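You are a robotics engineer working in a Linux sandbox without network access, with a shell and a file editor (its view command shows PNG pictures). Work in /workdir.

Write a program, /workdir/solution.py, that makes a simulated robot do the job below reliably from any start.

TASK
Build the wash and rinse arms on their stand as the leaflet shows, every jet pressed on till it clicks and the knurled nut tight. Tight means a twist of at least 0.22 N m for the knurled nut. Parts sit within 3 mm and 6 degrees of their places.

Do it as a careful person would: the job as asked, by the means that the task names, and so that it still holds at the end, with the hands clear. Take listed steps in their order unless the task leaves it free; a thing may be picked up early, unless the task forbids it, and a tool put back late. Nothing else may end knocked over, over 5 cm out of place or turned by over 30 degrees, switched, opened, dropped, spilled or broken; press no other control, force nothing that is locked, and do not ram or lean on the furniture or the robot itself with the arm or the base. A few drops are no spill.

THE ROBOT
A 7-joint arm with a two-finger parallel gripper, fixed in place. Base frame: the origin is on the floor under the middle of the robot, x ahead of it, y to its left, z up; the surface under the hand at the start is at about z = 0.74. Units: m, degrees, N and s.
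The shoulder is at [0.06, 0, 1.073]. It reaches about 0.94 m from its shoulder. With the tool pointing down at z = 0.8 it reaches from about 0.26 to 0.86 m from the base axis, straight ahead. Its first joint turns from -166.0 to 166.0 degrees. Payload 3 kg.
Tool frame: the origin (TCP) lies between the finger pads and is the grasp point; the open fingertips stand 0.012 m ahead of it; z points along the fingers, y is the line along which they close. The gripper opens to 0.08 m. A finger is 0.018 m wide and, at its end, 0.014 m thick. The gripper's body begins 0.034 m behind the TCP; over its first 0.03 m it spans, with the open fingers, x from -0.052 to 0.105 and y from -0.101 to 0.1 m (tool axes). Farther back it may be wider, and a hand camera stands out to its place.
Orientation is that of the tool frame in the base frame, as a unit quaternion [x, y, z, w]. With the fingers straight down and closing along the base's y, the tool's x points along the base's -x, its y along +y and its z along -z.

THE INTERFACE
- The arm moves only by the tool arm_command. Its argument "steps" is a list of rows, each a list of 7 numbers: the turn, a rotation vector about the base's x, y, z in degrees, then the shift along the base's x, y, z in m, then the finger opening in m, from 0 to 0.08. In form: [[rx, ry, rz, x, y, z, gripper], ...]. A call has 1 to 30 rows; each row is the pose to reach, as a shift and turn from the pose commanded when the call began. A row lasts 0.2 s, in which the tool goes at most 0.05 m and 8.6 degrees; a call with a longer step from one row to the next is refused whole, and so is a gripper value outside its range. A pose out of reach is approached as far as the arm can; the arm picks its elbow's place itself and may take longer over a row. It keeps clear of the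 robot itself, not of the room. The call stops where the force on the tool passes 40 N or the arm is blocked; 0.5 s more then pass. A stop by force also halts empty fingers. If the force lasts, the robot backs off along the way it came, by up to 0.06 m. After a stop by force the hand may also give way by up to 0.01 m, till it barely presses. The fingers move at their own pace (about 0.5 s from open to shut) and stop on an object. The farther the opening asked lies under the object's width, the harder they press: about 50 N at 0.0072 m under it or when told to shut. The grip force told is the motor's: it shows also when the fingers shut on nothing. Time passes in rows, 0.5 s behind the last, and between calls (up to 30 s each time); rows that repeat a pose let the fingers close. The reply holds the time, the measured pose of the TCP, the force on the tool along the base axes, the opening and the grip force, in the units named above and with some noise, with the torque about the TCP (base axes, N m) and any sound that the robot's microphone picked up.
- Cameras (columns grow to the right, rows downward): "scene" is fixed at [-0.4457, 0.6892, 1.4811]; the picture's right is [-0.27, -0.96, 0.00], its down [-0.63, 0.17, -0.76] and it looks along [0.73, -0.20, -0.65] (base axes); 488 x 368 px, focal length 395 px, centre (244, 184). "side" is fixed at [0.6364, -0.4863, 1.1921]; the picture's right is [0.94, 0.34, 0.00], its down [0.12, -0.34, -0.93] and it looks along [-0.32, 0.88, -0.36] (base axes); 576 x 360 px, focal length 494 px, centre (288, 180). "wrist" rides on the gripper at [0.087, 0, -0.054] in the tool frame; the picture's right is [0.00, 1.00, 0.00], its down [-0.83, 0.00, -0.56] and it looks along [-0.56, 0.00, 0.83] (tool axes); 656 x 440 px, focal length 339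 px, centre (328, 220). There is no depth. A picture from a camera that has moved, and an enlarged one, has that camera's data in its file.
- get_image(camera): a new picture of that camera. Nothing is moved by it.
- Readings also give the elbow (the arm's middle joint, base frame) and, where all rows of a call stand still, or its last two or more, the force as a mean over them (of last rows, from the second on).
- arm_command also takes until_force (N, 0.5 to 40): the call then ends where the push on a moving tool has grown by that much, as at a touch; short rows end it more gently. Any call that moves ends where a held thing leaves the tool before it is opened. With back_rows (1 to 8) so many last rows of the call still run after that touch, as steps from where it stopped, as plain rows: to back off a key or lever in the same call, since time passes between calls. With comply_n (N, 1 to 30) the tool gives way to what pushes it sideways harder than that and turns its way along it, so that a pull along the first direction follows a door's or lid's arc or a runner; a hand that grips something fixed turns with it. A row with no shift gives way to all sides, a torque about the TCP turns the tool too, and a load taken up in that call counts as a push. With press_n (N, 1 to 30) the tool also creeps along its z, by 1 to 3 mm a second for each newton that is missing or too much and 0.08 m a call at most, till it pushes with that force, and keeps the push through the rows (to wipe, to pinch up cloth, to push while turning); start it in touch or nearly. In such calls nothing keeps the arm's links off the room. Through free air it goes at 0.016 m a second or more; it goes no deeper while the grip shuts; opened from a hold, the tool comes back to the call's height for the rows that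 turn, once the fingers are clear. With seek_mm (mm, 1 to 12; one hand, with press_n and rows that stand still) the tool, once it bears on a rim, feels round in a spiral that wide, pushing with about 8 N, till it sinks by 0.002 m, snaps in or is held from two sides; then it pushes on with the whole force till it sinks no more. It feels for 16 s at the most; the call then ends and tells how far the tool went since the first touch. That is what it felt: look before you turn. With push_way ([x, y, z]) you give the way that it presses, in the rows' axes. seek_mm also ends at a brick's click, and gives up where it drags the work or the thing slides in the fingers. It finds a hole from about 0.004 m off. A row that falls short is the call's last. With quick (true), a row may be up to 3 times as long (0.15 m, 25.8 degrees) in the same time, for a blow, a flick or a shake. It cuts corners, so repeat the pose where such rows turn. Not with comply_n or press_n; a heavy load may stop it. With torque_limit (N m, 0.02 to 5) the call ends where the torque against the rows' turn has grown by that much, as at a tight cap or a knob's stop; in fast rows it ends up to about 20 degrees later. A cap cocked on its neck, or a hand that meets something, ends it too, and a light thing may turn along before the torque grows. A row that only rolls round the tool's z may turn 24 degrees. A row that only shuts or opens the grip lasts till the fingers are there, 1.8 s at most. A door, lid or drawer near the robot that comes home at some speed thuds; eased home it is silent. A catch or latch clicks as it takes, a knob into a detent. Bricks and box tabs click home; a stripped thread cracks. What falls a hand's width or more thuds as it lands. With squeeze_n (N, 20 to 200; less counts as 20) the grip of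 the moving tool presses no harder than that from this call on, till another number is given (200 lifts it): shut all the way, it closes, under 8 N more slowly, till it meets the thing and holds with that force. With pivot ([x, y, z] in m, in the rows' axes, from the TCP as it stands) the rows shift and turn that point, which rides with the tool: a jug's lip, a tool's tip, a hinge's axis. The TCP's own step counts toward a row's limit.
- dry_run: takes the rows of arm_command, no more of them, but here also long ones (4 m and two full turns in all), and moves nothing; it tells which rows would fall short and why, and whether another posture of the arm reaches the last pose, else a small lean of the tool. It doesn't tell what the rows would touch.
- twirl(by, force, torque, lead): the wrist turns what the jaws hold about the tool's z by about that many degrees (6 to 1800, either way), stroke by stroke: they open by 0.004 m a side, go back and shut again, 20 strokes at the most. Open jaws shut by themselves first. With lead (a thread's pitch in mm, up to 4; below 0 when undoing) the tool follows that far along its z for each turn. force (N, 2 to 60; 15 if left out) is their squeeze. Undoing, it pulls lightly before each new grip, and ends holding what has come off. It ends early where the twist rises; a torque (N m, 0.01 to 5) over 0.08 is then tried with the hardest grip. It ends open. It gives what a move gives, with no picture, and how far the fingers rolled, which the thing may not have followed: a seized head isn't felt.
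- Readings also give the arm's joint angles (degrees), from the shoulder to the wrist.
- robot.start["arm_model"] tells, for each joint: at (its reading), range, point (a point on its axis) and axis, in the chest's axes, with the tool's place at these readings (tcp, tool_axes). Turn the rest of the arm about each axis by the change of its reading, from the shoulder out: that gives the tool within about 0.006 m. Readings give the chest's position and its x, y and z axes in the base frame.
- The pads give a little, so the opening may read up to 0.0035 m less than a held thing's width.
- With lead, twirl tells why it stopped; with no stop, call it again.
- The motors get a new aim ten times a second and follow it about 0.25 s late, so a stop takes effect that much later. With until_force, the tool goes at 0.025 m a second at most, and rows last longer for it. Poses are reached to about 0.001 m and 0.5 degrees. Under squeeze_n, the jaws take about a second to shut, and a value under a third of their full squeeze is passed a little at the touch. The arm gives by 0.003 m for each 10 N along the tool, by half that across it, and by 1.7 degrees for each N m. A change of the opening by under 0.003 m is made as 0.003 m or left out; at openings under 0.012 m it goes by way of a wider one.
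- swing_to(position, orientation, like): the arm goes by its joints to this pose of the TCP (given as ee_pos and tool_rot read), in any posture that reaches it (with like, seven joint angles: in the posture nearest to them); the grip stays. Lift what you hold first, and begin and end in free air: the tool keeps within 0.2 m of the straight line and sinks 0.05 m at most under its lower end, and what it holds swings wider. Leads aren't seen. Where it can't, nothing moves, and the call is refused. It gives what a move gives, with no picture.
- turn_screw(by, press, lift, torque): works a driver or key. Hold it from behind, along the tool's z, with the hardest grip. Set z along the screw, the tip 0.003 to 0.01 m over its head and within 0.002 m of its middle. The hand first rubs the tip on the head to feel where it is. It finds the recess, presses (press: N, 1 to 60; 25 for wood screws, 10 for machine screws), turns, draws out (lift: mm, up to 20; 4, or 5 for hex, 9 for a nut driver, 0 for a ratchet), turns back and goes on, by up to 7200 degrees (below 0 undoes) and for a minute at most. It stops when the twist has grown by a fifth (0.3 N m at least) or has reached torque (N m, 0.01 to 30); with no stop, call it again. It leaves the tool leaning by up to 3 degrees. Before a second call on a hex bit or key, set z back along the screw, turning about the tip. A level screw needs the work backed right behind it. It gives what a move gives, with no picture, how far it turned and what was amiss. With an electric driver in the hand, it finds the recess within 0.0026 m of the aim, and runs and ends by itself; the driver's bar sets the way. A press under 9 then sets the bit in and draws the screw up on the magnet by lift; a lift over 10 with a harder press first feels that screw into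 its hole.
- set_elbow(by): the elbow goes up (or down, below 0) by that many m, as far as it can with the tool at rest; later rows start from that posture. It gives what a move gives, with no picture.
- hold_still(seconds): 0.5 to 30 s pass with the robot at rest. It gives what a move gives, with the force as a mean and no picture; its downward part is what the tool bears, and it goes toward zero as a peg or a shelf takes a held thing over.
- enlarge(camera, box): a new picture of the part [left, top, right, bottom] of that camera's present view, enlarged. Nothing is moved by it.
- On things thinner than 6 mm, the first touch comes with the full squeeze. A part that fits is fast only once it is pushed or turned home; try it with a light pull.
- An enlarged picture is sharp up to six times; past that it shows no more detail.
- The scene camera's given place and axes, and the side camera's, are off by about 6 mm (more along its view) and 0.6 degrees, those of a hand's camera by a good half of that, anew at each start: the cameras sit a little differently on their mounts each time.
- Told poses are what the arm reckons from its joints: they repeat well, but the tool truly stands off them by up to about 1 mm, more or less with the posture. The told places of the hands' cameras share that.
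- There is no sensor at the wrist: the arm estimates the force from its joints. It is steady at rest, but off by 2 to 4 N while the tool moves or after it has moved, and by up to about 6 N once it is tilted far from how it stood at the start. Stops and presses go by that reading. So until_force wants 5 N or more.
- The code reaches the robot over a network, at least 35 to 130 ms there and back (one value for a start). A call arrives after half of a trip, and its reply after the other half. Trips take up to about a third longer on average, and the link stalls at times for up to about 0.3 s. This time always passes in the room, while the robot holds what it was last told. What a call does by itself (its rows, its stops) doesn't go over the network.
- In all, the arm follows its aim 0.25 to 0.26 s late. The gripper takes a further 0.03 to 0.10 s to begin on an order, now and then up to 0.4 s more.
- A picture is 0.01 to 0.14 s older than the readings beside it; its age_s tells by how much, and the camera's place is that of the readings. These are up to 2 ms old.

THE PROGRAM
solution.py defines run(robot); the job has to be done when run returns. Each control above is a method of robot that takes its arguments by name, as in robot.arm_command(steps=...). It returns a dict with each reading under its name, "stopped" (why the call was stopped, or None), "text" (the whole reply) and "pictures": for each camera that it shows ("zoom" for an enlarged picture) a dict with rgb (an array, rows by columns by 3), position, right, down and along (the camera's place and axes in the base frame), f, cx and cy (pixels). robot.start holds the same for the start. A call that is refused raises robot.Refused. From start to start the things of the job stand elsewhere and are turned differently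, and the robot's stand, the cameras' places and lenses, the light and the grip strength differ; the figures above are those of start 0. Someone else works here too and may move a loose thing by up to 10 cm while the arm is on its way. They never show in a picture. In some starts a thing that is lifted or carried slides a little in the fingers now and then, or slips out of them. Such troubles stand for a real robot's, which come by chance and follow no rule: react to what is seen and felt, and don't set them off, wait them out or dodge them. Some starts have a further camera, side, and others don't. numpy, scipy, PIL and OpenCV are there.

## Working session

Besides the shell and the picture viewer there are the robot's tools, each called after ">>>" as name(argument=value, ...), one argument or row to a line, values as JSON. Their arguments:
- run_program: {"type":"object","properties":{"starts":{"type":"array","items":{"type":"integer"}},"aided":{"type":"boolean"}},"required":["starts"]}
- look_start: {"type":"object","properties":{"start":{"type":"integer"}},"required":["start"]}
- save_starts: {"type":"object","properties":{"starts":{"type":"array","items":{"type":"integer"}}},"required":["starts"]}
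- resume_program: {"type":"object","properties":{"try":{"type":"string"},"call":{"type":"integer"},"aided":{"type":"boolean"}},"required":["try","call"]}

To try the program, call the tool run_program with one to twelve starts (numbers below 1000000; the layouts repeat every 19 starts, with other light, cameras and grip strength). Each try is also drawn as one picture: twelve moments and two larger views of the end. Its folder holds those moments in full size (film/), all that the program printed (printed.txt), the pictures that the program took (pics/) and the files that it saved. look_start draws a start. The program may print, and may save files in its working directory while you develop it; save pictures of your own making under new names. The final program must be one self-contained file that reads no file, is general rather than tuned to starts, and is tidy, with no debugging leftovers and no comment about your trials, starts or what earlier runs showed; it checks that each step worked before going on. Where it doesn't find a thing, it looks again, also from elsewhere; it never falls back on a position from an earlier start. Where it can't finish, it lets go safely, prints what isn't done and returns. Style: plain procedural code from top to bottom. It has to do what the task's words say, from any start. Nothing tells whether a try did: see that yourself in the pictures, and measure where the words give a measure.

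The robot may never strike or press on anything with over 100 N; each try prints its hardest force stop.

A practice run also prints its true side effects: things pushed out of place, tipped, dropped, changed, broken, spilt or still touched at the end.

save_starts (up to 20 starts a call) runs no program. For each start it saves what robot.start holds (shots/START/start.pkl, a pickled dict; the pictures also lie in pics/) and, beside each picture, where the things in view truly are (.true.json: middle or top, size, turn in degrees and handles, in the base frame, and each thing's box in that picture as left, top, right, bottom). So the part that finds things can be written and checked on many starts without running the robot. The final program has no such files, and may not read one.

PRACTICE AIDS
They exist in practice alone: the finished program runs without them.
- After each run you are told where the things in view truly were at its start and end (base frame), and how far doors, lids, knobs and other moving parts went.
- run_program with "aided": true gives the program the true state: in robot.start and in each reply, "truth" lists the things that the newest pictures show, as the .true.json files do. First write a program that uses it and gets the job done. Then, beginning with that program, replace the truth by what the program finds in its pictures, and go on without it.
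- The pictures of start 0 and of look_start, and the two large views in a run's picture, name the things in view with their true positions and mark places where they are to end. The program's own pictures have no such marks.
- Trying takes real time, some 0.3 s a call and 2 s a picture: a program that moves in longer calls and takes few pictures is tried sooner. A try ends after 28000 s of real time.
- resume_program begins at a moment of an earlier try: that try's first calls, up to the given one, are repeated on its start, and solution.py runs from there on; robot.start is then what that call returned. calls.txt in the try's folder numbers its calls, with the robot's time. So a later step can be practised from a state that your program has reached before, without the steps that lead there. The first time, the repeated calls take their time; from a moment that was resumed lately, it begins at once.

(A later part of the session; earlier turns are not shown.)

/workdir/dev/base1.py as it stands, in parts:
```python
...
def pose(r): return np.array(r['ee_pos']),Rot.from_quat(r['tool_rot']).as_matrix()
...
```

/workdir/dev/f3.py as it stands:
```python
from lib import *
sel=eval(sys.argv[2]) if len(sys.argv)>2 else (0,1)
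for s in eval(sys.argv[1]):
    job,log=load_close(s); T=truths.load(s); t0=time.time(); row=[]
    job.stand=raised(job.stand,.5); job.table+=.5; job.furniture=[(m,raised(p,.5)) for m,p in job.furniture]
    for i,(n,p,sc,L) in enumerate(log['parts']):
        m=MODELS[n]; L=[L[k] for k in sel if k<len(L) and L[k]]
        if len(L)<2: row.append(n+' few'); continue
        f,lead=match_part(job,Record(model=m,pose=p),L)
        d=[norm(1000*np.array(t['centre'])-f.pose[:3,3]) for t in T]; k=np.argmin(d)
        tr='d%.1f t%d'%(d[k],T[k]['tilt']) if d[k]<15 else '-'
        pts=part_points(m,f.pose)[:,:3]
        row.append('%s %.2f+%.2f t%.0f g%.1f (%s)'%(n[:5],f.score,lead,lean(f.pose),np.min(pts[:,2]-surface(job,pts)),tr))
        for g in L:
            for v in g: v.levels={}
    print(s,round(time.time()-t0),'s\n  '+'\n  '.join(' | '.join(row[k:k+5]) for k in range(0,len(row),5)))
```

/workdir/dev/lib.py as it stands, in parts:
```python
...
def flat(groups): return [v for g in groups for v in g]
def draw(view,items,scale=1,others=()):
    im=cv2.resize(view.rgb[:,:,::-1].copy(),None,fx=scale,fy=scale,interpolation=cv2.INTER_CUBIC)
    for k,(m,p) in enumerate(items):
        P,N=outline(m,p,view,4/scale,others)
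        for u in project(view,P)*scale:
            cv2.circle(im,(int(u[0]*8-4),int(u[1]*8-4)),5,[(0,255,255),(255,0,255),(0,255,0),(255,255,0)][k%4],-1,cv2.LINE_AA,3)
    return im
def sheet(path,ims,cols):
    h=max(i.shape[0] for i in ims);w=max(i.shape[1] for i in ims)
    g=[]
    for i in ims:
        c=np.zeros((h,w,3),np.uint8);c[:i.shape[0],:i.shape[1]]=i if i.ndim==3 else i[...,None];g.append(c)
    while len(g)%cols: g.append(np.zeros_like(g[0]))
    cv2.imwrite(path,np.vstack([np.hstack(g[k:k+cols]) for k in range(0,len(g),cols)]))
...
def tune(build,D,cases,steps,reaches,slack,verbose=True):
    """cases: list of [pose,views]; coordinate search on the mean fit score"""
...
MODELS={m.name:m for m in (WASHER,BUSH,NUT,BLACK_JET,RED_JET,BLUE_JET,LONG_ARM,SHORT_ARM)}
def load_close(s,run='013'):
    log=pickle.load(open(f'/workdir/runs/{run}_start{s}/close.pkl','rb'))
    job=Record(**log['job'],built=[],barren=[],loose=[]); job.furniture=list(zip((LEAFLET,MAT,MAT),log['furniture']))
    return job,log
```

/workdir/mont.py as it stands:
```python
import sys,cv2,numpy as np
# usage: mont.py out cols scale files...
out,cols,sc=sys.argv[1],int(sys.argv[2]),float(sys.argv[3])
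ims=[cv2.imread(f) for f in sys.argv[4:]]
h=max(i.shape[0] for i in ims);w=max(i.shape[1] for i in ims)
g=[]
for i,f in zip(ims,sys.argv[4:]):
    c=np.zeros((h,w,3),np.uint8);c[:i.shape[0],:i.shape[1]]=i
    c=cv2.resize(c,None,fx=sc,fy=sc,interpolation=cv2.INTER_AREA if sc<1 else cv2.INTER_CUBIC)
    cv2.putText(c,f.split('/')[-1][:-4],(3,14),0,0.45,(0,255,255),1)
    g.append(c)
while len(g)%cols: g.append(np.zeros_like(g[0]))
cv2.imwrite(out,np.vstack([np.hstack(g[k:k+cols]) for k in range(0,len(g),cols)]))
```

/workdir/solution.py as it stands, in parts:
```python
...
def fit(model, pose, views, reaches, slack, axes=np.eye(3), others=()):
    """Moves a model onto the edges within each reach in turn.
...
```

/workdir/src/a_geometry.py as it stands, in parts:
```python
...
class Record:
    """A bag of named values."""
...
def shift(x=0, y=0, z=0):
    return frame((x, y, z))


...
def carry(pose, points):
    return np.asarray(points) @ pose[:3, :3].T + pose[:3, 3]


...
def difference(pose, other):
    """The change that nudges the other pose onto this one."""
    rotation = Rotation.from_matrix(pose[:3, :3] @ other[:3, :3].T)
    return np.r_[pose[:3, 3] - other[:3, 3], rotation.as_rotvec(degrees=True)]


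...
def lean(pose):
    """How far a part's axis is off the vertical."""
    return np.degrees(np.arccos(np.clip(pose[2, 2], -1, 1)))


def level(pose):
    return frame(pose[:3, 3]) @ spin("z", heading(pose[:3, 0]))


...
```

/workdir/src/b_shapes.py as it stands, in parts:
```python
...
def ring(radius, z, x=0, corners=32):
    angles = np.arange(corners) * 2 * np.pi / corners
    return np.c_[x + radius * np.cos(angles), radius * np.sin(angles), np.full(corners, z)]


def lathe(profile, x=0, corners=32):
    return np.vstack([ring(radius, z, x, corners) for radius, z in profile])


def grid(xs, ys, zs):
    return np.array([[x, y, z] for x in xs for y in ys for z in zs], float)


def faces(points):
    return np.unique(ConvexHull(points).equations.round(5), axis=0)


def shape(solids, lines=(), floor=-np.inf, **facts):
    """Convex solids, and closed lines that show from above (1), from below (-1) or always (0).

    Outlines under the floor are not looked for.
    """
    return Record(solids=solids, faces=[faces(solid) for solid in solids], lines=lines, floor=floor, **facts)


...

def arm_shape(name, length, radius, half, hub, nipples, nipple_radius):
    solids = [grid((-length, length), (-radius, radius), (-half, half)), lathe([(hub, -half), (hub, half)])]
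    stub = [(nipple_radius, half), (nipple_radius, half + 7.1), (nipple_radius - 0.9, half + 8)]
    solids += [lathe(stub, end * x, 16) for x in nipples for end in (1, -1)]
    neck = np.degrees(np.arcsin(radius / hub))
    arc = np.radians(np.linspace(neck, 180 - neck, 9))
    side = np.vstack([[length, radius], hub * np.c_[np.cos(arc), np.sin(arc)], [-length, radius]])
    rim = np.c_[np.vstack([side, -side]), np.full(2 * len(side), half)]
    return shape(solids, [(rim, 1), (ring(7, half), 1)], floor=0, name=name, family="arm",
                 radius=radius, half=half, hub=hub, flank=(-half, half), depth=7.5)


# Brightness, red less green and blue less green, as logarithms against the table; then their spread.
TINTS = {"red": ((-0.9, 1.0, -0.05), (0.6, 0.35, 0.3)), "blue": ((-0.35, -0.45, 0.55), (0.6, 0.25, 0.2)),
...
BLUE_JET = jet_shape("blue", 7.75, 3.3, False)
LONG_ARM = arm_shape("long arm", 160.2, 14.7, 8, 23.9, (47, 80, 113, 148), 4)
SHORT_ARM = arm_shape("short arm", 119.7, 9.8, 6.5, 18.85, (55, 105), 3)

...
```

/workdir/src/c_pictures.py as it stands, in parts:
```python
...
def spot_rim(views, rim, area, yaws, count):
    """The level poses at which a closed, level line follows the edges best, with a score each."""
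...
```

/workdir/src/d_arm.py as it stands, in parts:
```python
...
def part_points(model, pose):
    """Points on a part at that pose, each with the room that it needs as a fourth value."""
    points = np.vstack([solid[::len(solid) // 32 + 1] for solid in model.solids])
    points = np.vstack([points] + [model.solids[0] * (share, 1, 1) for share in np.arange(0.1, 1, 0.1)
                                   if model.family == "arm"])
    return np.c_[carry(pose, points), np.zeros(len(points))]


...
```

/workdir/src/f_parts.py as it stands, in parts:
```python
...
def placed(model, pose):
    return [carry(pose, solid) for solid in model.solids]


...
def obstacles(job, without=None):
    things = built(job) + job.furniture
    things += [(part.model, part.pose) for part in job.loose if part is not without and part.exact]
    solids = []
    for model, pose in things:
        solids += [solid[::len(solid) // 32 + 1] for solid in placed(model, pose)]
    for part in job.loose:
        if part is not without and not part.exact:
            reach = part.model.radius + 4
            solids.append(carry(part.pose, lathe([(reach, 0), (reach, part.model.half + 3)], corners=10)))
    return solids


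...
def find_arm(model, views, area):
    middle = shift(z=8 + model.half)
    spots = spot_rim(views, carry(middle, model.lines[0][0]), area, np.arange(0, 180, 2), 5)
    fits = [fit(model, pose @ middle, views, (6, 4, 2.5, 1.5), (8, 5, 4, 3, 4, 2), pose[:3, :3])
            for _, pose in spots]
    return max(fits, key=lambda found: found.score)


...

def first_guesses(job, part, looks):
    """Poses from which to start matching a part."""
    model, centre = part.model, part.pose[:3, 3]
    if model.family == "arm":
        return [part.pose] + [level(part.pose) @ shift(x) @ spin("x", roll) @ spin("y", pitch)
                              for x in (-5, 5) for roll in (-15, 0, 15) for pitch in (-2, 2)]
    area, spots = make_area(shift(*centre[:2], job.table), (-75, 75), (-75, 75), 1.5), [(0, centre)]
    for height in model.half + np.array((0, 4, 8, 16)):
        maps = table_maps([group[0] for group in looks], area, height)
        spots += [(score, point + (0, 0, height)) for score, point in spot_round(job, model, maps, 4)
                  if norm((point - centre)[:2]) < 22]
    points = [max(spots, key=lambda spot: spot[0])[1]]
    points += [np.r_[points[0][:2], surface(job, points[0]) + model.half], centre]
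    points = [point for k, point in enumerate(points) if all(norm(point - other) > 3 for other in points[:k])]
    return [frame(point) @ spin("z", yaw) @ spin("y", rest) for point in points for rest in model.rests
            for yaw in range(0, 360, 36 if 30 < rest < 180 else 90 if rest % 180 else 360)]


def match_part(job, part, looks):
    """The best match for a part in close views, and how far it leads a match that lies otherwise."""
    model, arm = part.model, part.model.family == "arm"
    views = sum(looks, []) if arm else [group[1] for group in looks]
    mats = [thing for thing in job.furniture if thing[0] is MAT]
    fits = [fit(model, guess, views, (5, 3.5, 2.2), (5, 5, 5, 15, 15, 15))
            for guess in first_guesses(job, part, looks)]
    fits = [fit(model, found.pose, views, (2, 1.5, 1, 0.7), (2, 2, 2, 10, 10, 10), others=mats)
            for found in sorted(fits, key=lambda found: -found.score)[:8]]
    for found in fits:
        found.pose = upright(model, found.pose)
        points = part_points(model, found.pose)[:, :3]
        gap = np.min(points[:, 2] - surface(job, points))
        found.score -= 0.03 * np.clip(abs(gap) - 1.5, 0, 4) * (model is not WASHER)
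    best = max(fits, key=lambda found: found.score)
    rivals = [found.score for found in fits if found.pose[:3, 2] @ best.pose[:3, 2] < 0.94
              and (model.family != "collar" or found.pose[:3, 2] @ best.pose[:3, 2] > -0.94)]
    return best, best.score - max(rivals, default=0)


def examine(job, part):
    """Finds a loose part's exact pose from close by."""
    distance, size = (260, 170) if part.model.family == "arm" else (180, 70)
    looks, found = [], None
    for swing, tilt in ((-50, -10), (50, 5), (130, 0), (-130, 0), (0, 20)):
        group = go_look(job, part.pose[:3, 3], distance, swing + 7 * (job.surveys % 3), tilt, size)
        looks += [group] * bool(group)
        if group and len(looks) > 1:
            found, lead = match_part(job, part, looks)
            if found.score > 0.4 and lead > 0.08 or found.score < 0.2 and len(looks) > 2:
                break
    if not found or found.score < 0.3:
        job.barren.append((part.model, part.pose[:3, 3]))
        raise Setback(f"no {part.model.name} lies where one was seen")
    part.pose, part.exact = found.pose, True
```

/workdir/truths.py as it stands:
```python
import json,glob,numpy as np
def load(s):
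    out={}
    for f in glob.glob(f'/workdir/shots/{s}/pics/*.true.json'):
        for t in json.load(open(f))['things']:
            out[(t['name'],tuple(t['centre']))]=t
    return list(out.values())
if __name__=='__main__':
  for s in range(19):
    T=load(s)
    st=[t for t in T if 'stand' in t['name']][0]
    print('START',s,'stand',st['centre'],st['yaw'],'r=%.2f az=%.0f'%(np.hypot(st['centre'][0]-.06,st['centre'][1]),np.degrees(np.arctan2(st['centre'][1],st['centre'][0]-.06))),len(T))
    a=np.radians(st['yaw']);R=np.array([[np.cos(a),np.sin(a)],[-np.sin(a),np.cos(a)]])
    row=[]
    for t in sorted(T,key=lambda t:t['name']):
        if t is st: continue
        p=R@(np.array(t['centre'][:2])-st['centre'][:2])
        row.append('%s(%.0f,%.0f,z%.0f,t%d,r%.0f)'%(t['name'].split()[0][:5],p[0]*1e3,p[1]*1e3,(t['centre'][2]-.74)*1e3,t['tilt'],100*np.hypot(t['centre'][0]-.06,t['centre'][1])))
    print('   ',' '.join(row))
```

View /workdir/tmp/a.png

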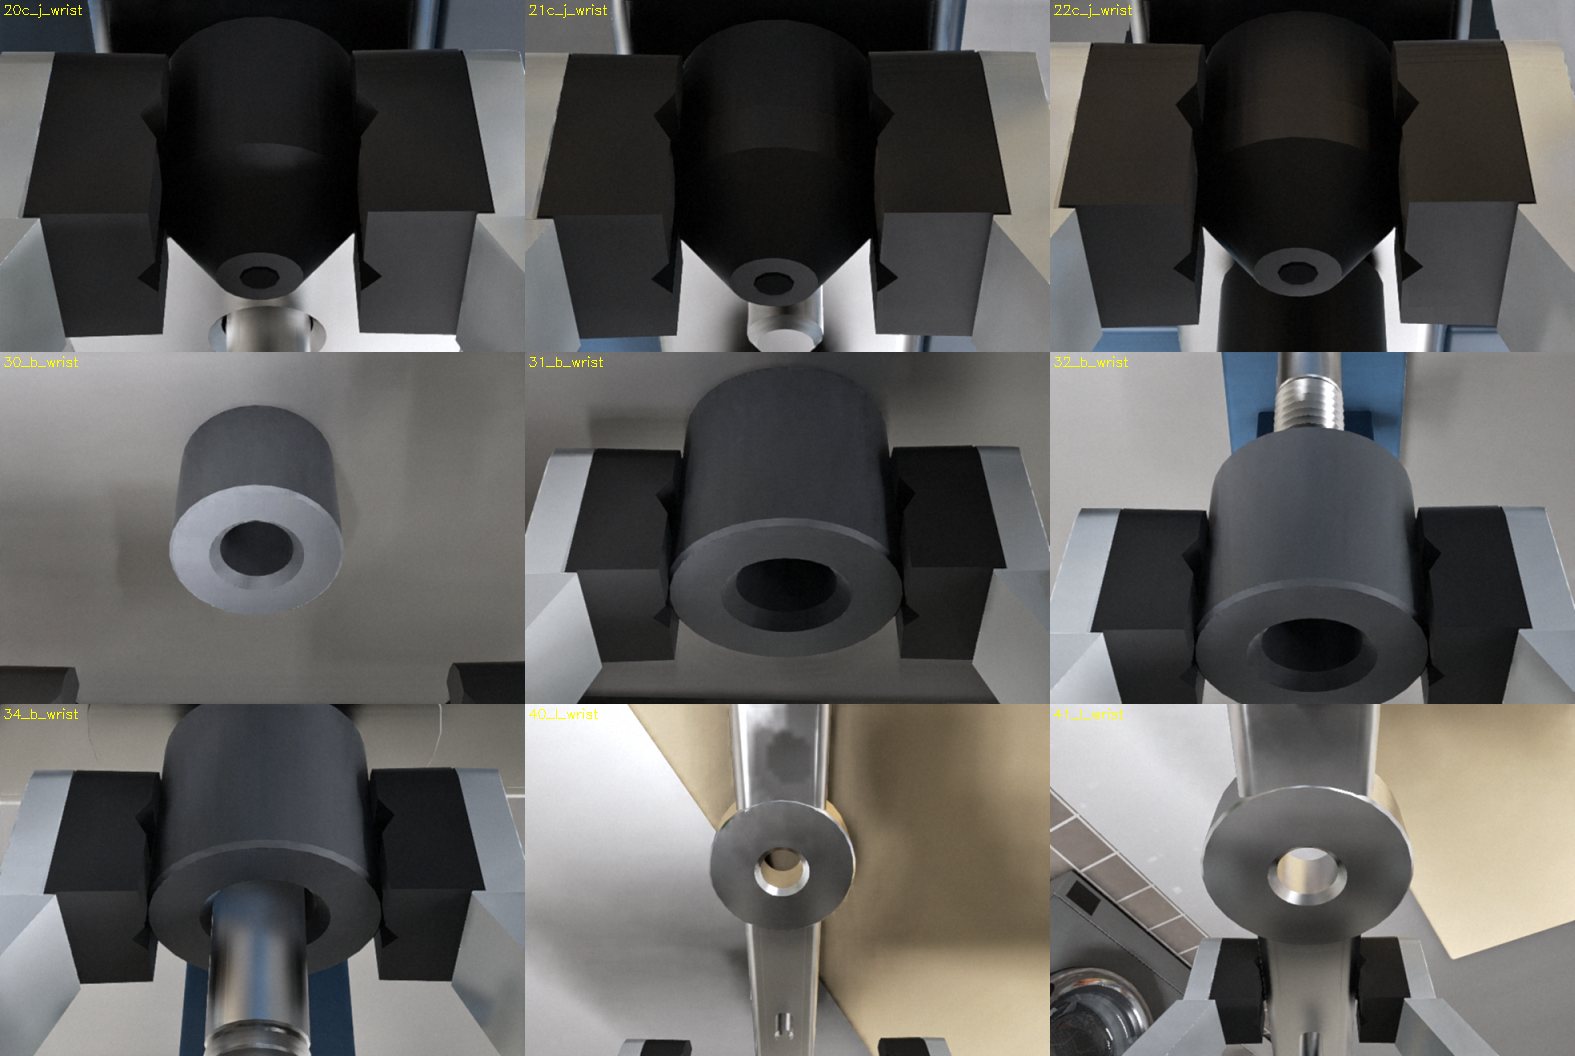

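```bash
cd /workdir/dev && cat > f5.py <<'EOF'
from lib import *
name=sys.argv[1]; long=name=='long'
half=8 if long else 6.5; nip=(47,80,113,148) if long else (55,105)
def arm(length,radius,f,top,hub,ch,nr,nh,nc,bore):
    a=np.radians([0,30,60,90]); corner=np.c_[radius-f+f*np.cos(a),top-f+f*np.sin(a)]
    bar=np.array([[x,sy*y,sz*z] for x in (-length,length) for y,z in corner for sy in (1,-1) for sz in (1,-1)])
    solids=[bar,lathe([(hub,-half),(hub,half-ch),(hub-ch,half)])]
    lines=[(ring(hub-ch,half),1),(ring(bore+1.5,half),1),(ring(bore,half-1.5),1)]
    for x in np.r_[nip,-np.array(nip)]:
        solids.append(lathe([(nr,half),(nr,half+nh-nc),(nr-nc,half+nh)],x,16)); lines.append((ring(nr-nc,half+nh,x,16),1))
    return shape(solids,lines,floor=0)
D=dict(length=161 if long else 121,radius=15.5 if long else 10.8,f=3,top=half,hub=24 if long else 19,ch=.5,nr=4 if long else 3,nh=8,nc=.9,bore=5.5)
cs=[]
for s in (0,4,11,12,16):
    job,log=load_close(s)
    n,p,sc,L=log['parts'][0 if long else 1]; L=[g for g in L if g]
    if not long and s in (0,11): continue
    job.table+=.5
    f,lead=match_part(job,Record(model=MODELS[n],pose=p),L)
    P=level(f.pose); P[2,3]=job.table+8+half
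    P=fit(arm(**D),P,flat(L),(3,2,1.2),(2,2,.3,.3,.1,1),P[:3,:3]).pose
    cs.append([P,flat(L),job.table])
R=(1,.7); SL=(1,1,.3,.3,.1,1)
D=tune(arm,D,cs,dict(radius=.25,f=.6,top=.3,hub=.25,nr=.15,nh=.3,length=.5,bore=.15),R,(1,1,.3,.3,.3,1),False)
print({k:round(v,2) for k,v in D.items()})
ims=[]
for c in cs:
    f=fit(arm(**D),c[0],c[1],(1.5,1,.7),(2,2,2,5,5,5)); g=fit(arm(**D),c[0],c[1][:4],(1.5,1,.7),(2,2,2,5,5,5))
    print(round(f.score,2),round(lean(f.pose),1),round(f.pose[2,3]-c[2]-8-half,1),difference(g.pose,f.pose))
    ims+=[draw(v,[(arm(**D),f.pose)],2)[220:660,336:976] for v in c[1][1:6:2]]
sheet(f'../tmp/{name}.png',ims[3:6],3)
EOF
export OMP_NUM_THREADS=1; (python3 f5.py long > ../tmp/fa.txt &  python3 f5.py short > ../tmp/fb.txt; wait); cat ../tmp/fa.txt ../tmp/fb.txt; cd ..; python3 mont.py tmp/a.png 1 0.85 tmp/long.png tmp/short.png
```

```text
{'length': 159.76, 'radius': 15.0, 'f': 2.87, 'top': 7.91, 'hub': 23.83, 'ch': 0.5, 'nr': 3.93, 'nh': 7.92, 'nc': 0.9, 'bore': 5.5}
0.53 1.0 -0.0 [ 0.06 -0.04  0.01  0.66  0.39 -0.17]
0.6 0.7 0.7 [ 0.08 -0.02 -0.04 -0.    0.05 -0.02]
0.61 0.5 -0.2 [ 0.08 -0.05  0.05  0.05  0.01 -0.05]
0.56 0.4 0.4 [ 0.01  0.02 -0.04  0.06  0.1   0.04]
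0.61 0.3 0.3 [-0.   -0.02  0.01  0.03  0.04 -0.03]
{'length': 120.22, 'radius': 10.9, 'f': 3.23, 'top': 6.46, 'hub': 19.31, 'ch': 0.5, 'nr': 2.96, 'nh': 7.97, 'nc': 0.9, 'bore': 5.53}
0.61 0.6 0.0 [-0.   -0.04  0.    0.18 -0.   -0.  ]
0.58 0.5 0.0 [-0.13  0.02  0.15  0.15  0.04  0.14]
0.57 0.3 -0.0 [ 0.13 -0.02 -0.11 -0.34 -0.35  0.01]
```

View /workdir/tmp/a.png

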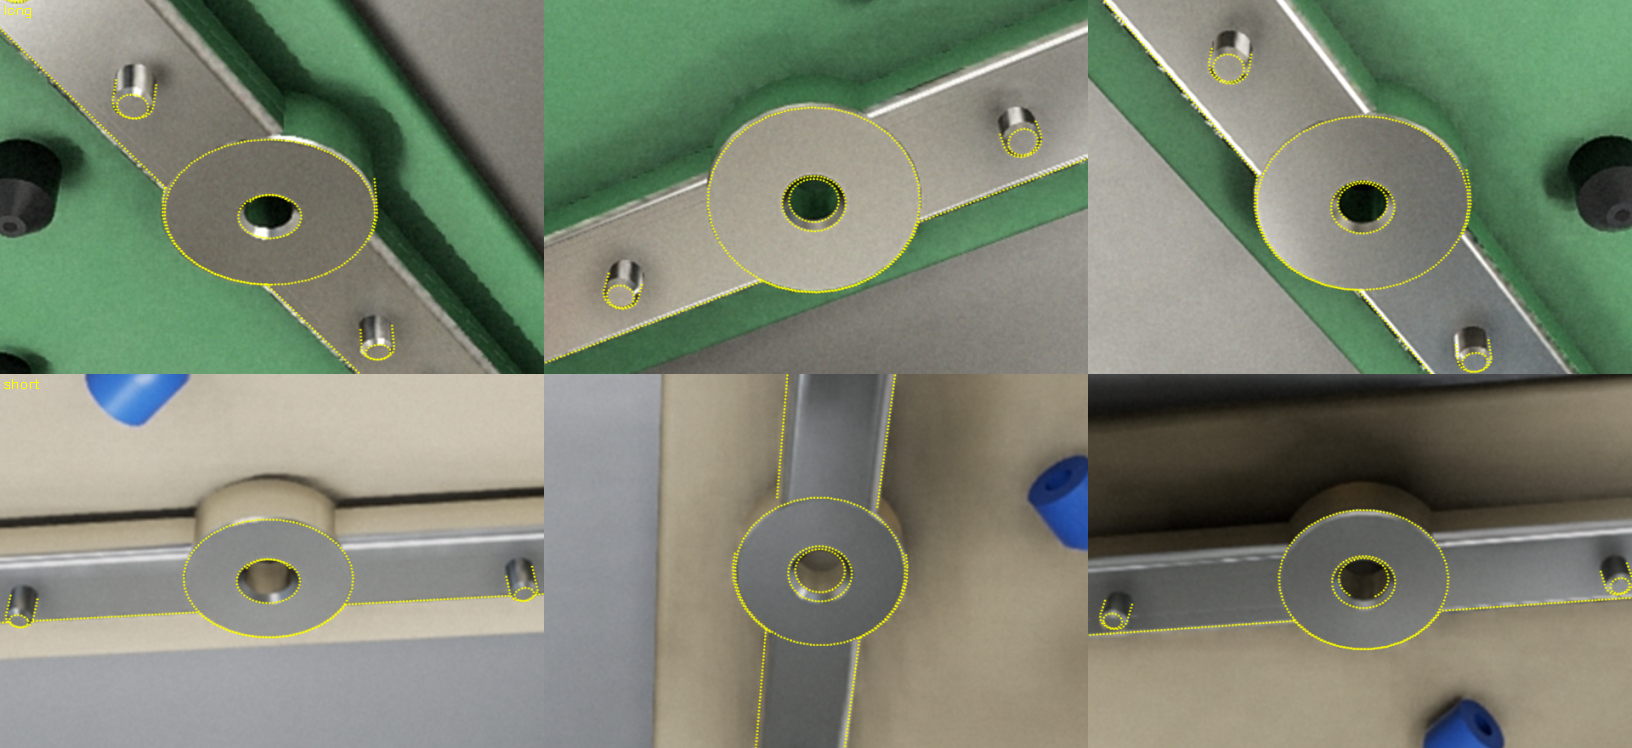

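```bash
cd /workdir && python3 - <<'EOF'
p='src/b_shapes.py'; s=open(p).read()
a=s.index('def arm_shape'); b=s.index('# Brightness, red')
s=s[:a]+'''def arm_shape(name, length, side, half, hub, nipples, bore):
    """A bar with rounded edges, a hub and nipples. Its rim is its outline from above."""
    bar = [grid((-length, length), (3 - side - y, side - 3 + y), (3 - half - z, half - 3 + z))
           for y, z in ((3, 0), (2.6, 1.5), (1.5, 2.6), (0, 3))]
    solids = [np.vstack(bar), lathe([(hub, -half), (hub, half - 0.5), (hub - 0.5, half)])]
    rings = [ring(hub - 0.5, half), ring(7, half), ring(5.5, half - 1.5)]
    for x in np.r_[nipples, np.negative(nipples)]:
        solids.append(lathe([(bore, half), (bore, half + 7.1), (bore - 0.9, half + 8)], x, 16))
        rings.append(ring(bore - 0.9, half + 8, x, 16))
    neck = np.arcsin((side - 0.7) / hub)
    arc = hub * np.exp(1j * np.linspace(neck, np.pi - neck, 9))
    edge = np.vstack([[length, side - 0.7], np.c_[arc.real, arc.imag], [-length, side - 0.7]])
    return shape(solids, [(line, 1) for line in rings], floor=0, name=name, family="arm", radius=side + 0.5,
                 half=half, hub=hub, flank=(3 - half, half - 3), depth=7.5,
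                 rim=np.c_[np.vstack([edge, -edge]), np.full(2 * len(edge), half)])


'''+s[b:]
s=s.replace('arm_shape("long arm", 160.2, 14.7, 8, 23.9,','arm_shape("long arm", 160, 15.1, 8, 23.85,').replace('arm_shape("short arm", 119.7, 9.8, 6.5, 18.85,','arm_shape("short arm", 120, 10.85, 6.5, 19.3,')
s=s.replace('''hub, nipples, bore):''','''hub, nipples, stub):''').replace('''[(bore, half), (bore, half + 7.1), (bore - 0.9, half + 8)]''','''[(stub, half), (stub, half + 7.1), (stub - 0.9, half + 8)]''').replace('ring(bore - 0.9, half + 8, x, 16)','ring(stub - 0.9, half + 8, x, 16)')
open(p,'w').write(s)

p='src/f_parts.py'; s=open(p).read()
s=s.replace('''    middle = shift(z=8 + model.half)
    spots = spot_rim(views, carry(middle, model.lines[0][0]), area, np.arange(0, 180, 2), 5)
    fits = [fit(model, pose''','''    middle, sketch = shift(z=8 + model.half), shape(model.solids, [(model.rim, 1)], floor=0)
    spots = spot_rim(views, carry(middle, model.rim), area, np.arange(0, 180, 2), 5)
    fits = [fit(sketch, pose''')
s=s.replace('''def first_guesses(job, part, looks):''','''def first_guesses(job, part, looks, thorough):''')
s=s.replace('''    points = [point for k''','''    if thorough:
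        points += list(np.r_[centre[:2], job.table + model.half] + grid((-8, 0, 8), (-8, 0, 8), (0, 8)))
    points = [point for k''')
s=s.replace('''def match_part(job, part, looks):''','''def match_part(job, part, looks, thorough):''').replace('first_guesses(job, part, looks)]','first_guesses(job, part, looks, thorough)]')
s=s.replace('''            found, lead = match_part(job, part, looks)
''','''            found, lead = match_part(job, part, looks, False)
            if found.score < 0.5:
                found, lead = match_part(job, part, looks, True)
''')
s=s.replace('''        solids += [solid[::len(solid) // 32 + 1] for solid in placed(model, pose)]''','''        solids += [thinned(solid) for solid in placed(model, pose)]''')
open(p,'w').write(s)

p='src/a_geometry.py'; s=open(p).read()
s=s.replace('''def faces(points):''','''def thinned(solid):
    """A solid with fewer corners, if it has many."""
    return solid if len(solid) <= 32 else solid[::len(solid) // 24]


def faces(points):''')
open(p,'w').write(s)
p='src/d_arm.py'; s=open(p).read()
s=s.replace('solid[::len(solid) // 32 + 1] for solid in model.solids','thinned(solid) for solid in model.solids')
open(p,'w').write(s)
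EOF
grep -n "def thinned" -A3 src/*.py; grep -n "def faces" src/*.py
cd dev; sed -i 's/f,lead=match_part(job,Record(model=m,pose=p),L)/f,lead=match_part(job,Record(model=m,pose=p),L,False)\n        if f.score<.5: f,lead=match_part(job,Record(model=m,pose=p),L,True)/; s/m=MODELS\[n\]; L=/m=MODELS[n]\n        if m.family=="jet" or n=="washer": continue\n        L=/' f3.py;  export OMP_NUM_THREADS=1; (python3 f3.py 0,4,9 > ../tmp/fa.txt &  python3 f3.py 11,12,16 > ../tmp/fb.txt; wait); cat ../tmp/fa.txt ../tmp/fb.txt
```

```text
src/b_shapes.py:16:def faces(points):Traceback (most recent call last):
  File "/workdir/dev/f3.py", line 11, in <module>
    f,lead=match_part(job,Record(model=m,pose=p),L,False)
           ~~~~~~~~~~^^^^^^^^^^^^^^^^^^^^^^^^^^^^^^^^^^^^
  File "/workdir/src/f_parts.py", line 182, in match_part
    points = part_points(model, found.pose)[:, :3]
             ~~~~~~~~~~~^^^^^^^^^^^^^^^^^^^
  File "/workdir/src/d_arm.py", line 29, in part_points
    points = np.vstack([thinned(solid) for solid in model.solids])
                        ^^^^^^^
NameError: name 'thinned' is not defined
Traceback (most recent call last):
  File "/workdir/dev/f3.py", line 11, in <module>
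    f,lead=match_part(job,Record(model=m,pose=p),L,False)
           ~~~~~~~~~~^^^^^^^^^^^^^^^^^^^^^^^^^^^^^^^^^^^^
  File "/workdir/src/f_parts.py", line 182, in match_part
    points = part_points(model, found.pose)[:, :3]
             ~~~~~~~~~~~^^^^^^^^^^^^^^^^^^^
  File "/workdir/src/d_arm.py", line 29, in part_points
    points = np.vstack([thinned(solid) for solid in model.solids])
                        ^^^^^^^
NameError: name 'thinned' is not defined
```

```bash
cd /workdir && python3 - <<'EOF'
p='src/b_shapes.py'; s=open(p).read()
s=s.replace('''def faces(points):''','''def thinned(solid):
    """A solid with fewer corners, if it has many."""
    return solid[::1 + len(solid) // 60]


def faces(points):''')
open(p,'w').write(s)
EOF
cd dev; export OMP_NUM_THREADS=1; (python3 f3.py 0,4,9 > ../tmp/fa.txt &  python3 f3.py 11,12,16 > ../tmp/fb.txt; wait); cat ../tmp/fa.txt ../tmp/fb.txt; cd ..; grep -h -o "stopped[^\n]\{0,300\}" runs/01[01]_start13/printed.txt | sort | uniq -c | head; cut -c1-420 runs/010_start13/printed.txt | head -30
```

```text
0 4 s
  long  0.53+0.53 t2 g-1.4 (d4.7 t0) | short 0.51+0.51 t7 g0.2 (d5.1 t7) | nut 0.56+0.16 t24 g-0.2 (-) | bush 0.76+0.40 t1 g-0.1 (d0.4 t0)
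4 4 s
  long  0.62+0.62 t1 g0.2 (d4.5 t0) | short 0.56+0.56 t1 g-1.2 (d4.4 t0) | nut 0.53+0.20 t1 g0.1 (-) | bush 0.66+0.42 t23 g-0.2 (d1.2 t24)
9 4 s
  long  0.56+0.56 t1 g0.4 (d10.0 t0) | short 0.52+0.52 t2 g-0.3 (d9.8 t0) | nut 0.46+0.46 t1 g0.7 (-) | bush 0.68+0.41 t90 g0.4 (d5.6 t90)
11 3 s
  long  0.61+0.61 t0 g-0.5 (d4.8 t0) | short 0.63+0.63 t9 g0.2 (d4.3 t10) | nut 0.53+0.14 t8 g0.0 (-) | bush 0.74+0.74 t2 g-0.7 (d1.0 t0)
12 4 s
  long  0.56+0.56 t0 g-0.5 (d3.5 t0) | short 0.62+0.62 t1 g-0.1 (d3.1 t0) | nut 0.54+0.19 t1 g-0.2 (-) | bush 0.86+0.86 t89 g0.1 (d1.4 t90)
16 2 s
  long  0.60+0.60 t0 g-0.0 (d3.7 t0) | short 0.58+0.58 t0 g-1.2 (d3.7 t0) | nut 0.56+0.20 t0 g-0.3 (-) | bush 0.75+0.39 t2 g-0.6 (d0.9 t0)
      4 stopped i
      1 stopped: the twist at the wrist rose to the torque asked for
go | [0.3541 0.4058 0.8591] err [ 0.1 -0.2  0. ] [0. 0. 0.] F [0.5, -0.4, 1.7] T [0.09, 0.15, -0.02] w 0.0334 34.1 t 293.0 {'stopped in row 5': "the force on the tool changed by as much as was asked; the commanded pose now lies on the row's line, as far along as the tool got"}
twirl | [0.3546 0.4058 0.8589] err [0. 0. 0.] [0. 0. 0.] F [0.4, -0.4, 0.8] T [0.12, -0.12, 0.07] w 0.0519 0.0 t 321.8 {'mean force': [0.52, -0.42, 0.92], 'fingers rolled': 360.0, 'strokes': 4}
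chest axes: [[1.0, 0.0, 0.0], [0.0, 1.0, 0.0], [0.0, 0.0, 1.0]]
stops so far: 1, the hardest at 40 N
fingers rolled: 360.0
strokes: 4
twirl | [0.3544 0.4056 0.8566] err [0. 0. 0.] [0. 0. 0.] F [-0.7, -0.8, 0.3] T [0.14, -0.09, 0.09] w 0.051 0.1 t 374.6 {'mean force': [-0.74, -0.74, 0.36], 'fingers rolled': 720.0, 'strokes': 6}
chest axes: [[1.0, 0.0, 0.0], [0.0, 1.0, 0.0], [0.0, 0.0, 1.0]]
stops so far: 1, the hardest at 40 N
fingers rolled: 720.0
strokes: 6
twirl | [0.3541 0.4054 0.8543] err [0. 0. 0.] [0. 0. 0.] F [-0.4, -1.5, 0.8] T [0.24, -0.11, 0.12] w 0.0491 0.1 t 426.0 {'mean force': [-0.43, -1.39, 1.0], 'fingers rolled': 720.0, 'strokes': 6}
chest axes: [[1.0, 0.0, 0.0], [0.0, 1.0, 0.0], [0.0, 0.0, 1.0]]
stops so far: 1, the hardest at 40 N
fingers rolled: 720.0
strokes: 6
twirl | [0.3546 0.4062 0.8514] err [0. 0. 0.] [0. 0. 0.] F [-1.3, 0.0, -0.1] T [0.0, -0.18, 0.01] w 0.0495 0.1 t 488.3 {'mean force': [-1.28, -0.19, -0.08], 'fingers rolled': 710.0, 'strokes': 7}
chest axes: [[1.0, 0.0, 0.0], [0.0, 1.0, 0.0], [0.0, 0.0, 1.0]]
stops so far: 1, the hardest at 40 N
fingers rolled: 710.0
strokes: 7
twirl | [0.3543 0.4053 0.8512] err [0. 0. 0.] [0. 0. 0.] F [0.1, -0.1, 1.2] T [0.09, -0.04, 0.16] w 0.0517 0.1 t 518.6 {'mean force': [-0.01, -0.1, 1.24], 'fingers rolled': 240.0, 'strokes': 4}
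chest axes: [[1.0, 0.0, 0.0], [0.0, 1.0, 0.0], [0.0, 0.0, 1.0]]
stops so far: 1, the hardest at 40 N
fingers rolled: 240.0
strokes: 4
stopped: the twist at the wrist rose to the torque asked for
go | [0.3543 0.4053 0.8512] err [0. 0. 0.] [0.1 0.1 0.2] F [0.1, -0.4, 1.2] T [0.27, 0.08, 0.4] w 0.0321 38.7 t 520.2 {'mean force': [-0.05, -0.18, 1.29]}
twist | [0.3543 0.4053 0.8511] err [ 0.   0.  -0.1] [0.1 0.2 0.7] F [1.2, -1.9, 1.5] T [0.33, 0.0, 0.47] w 0.0321 38.4 t 521.4 {'mean force': [1.0, -1.35, 1.82]}
twist | [0.3543 0.4053 0.8511] err [ 0.   0.  -0.1] [0.1 0.2 0.8] F [0.7, -1.7, 1.4] T [0.5, 0.02, 0.61] w 0.0323 38.5 t 522.5 {'mean force': [0.59, -1.57, 1.5]}
```

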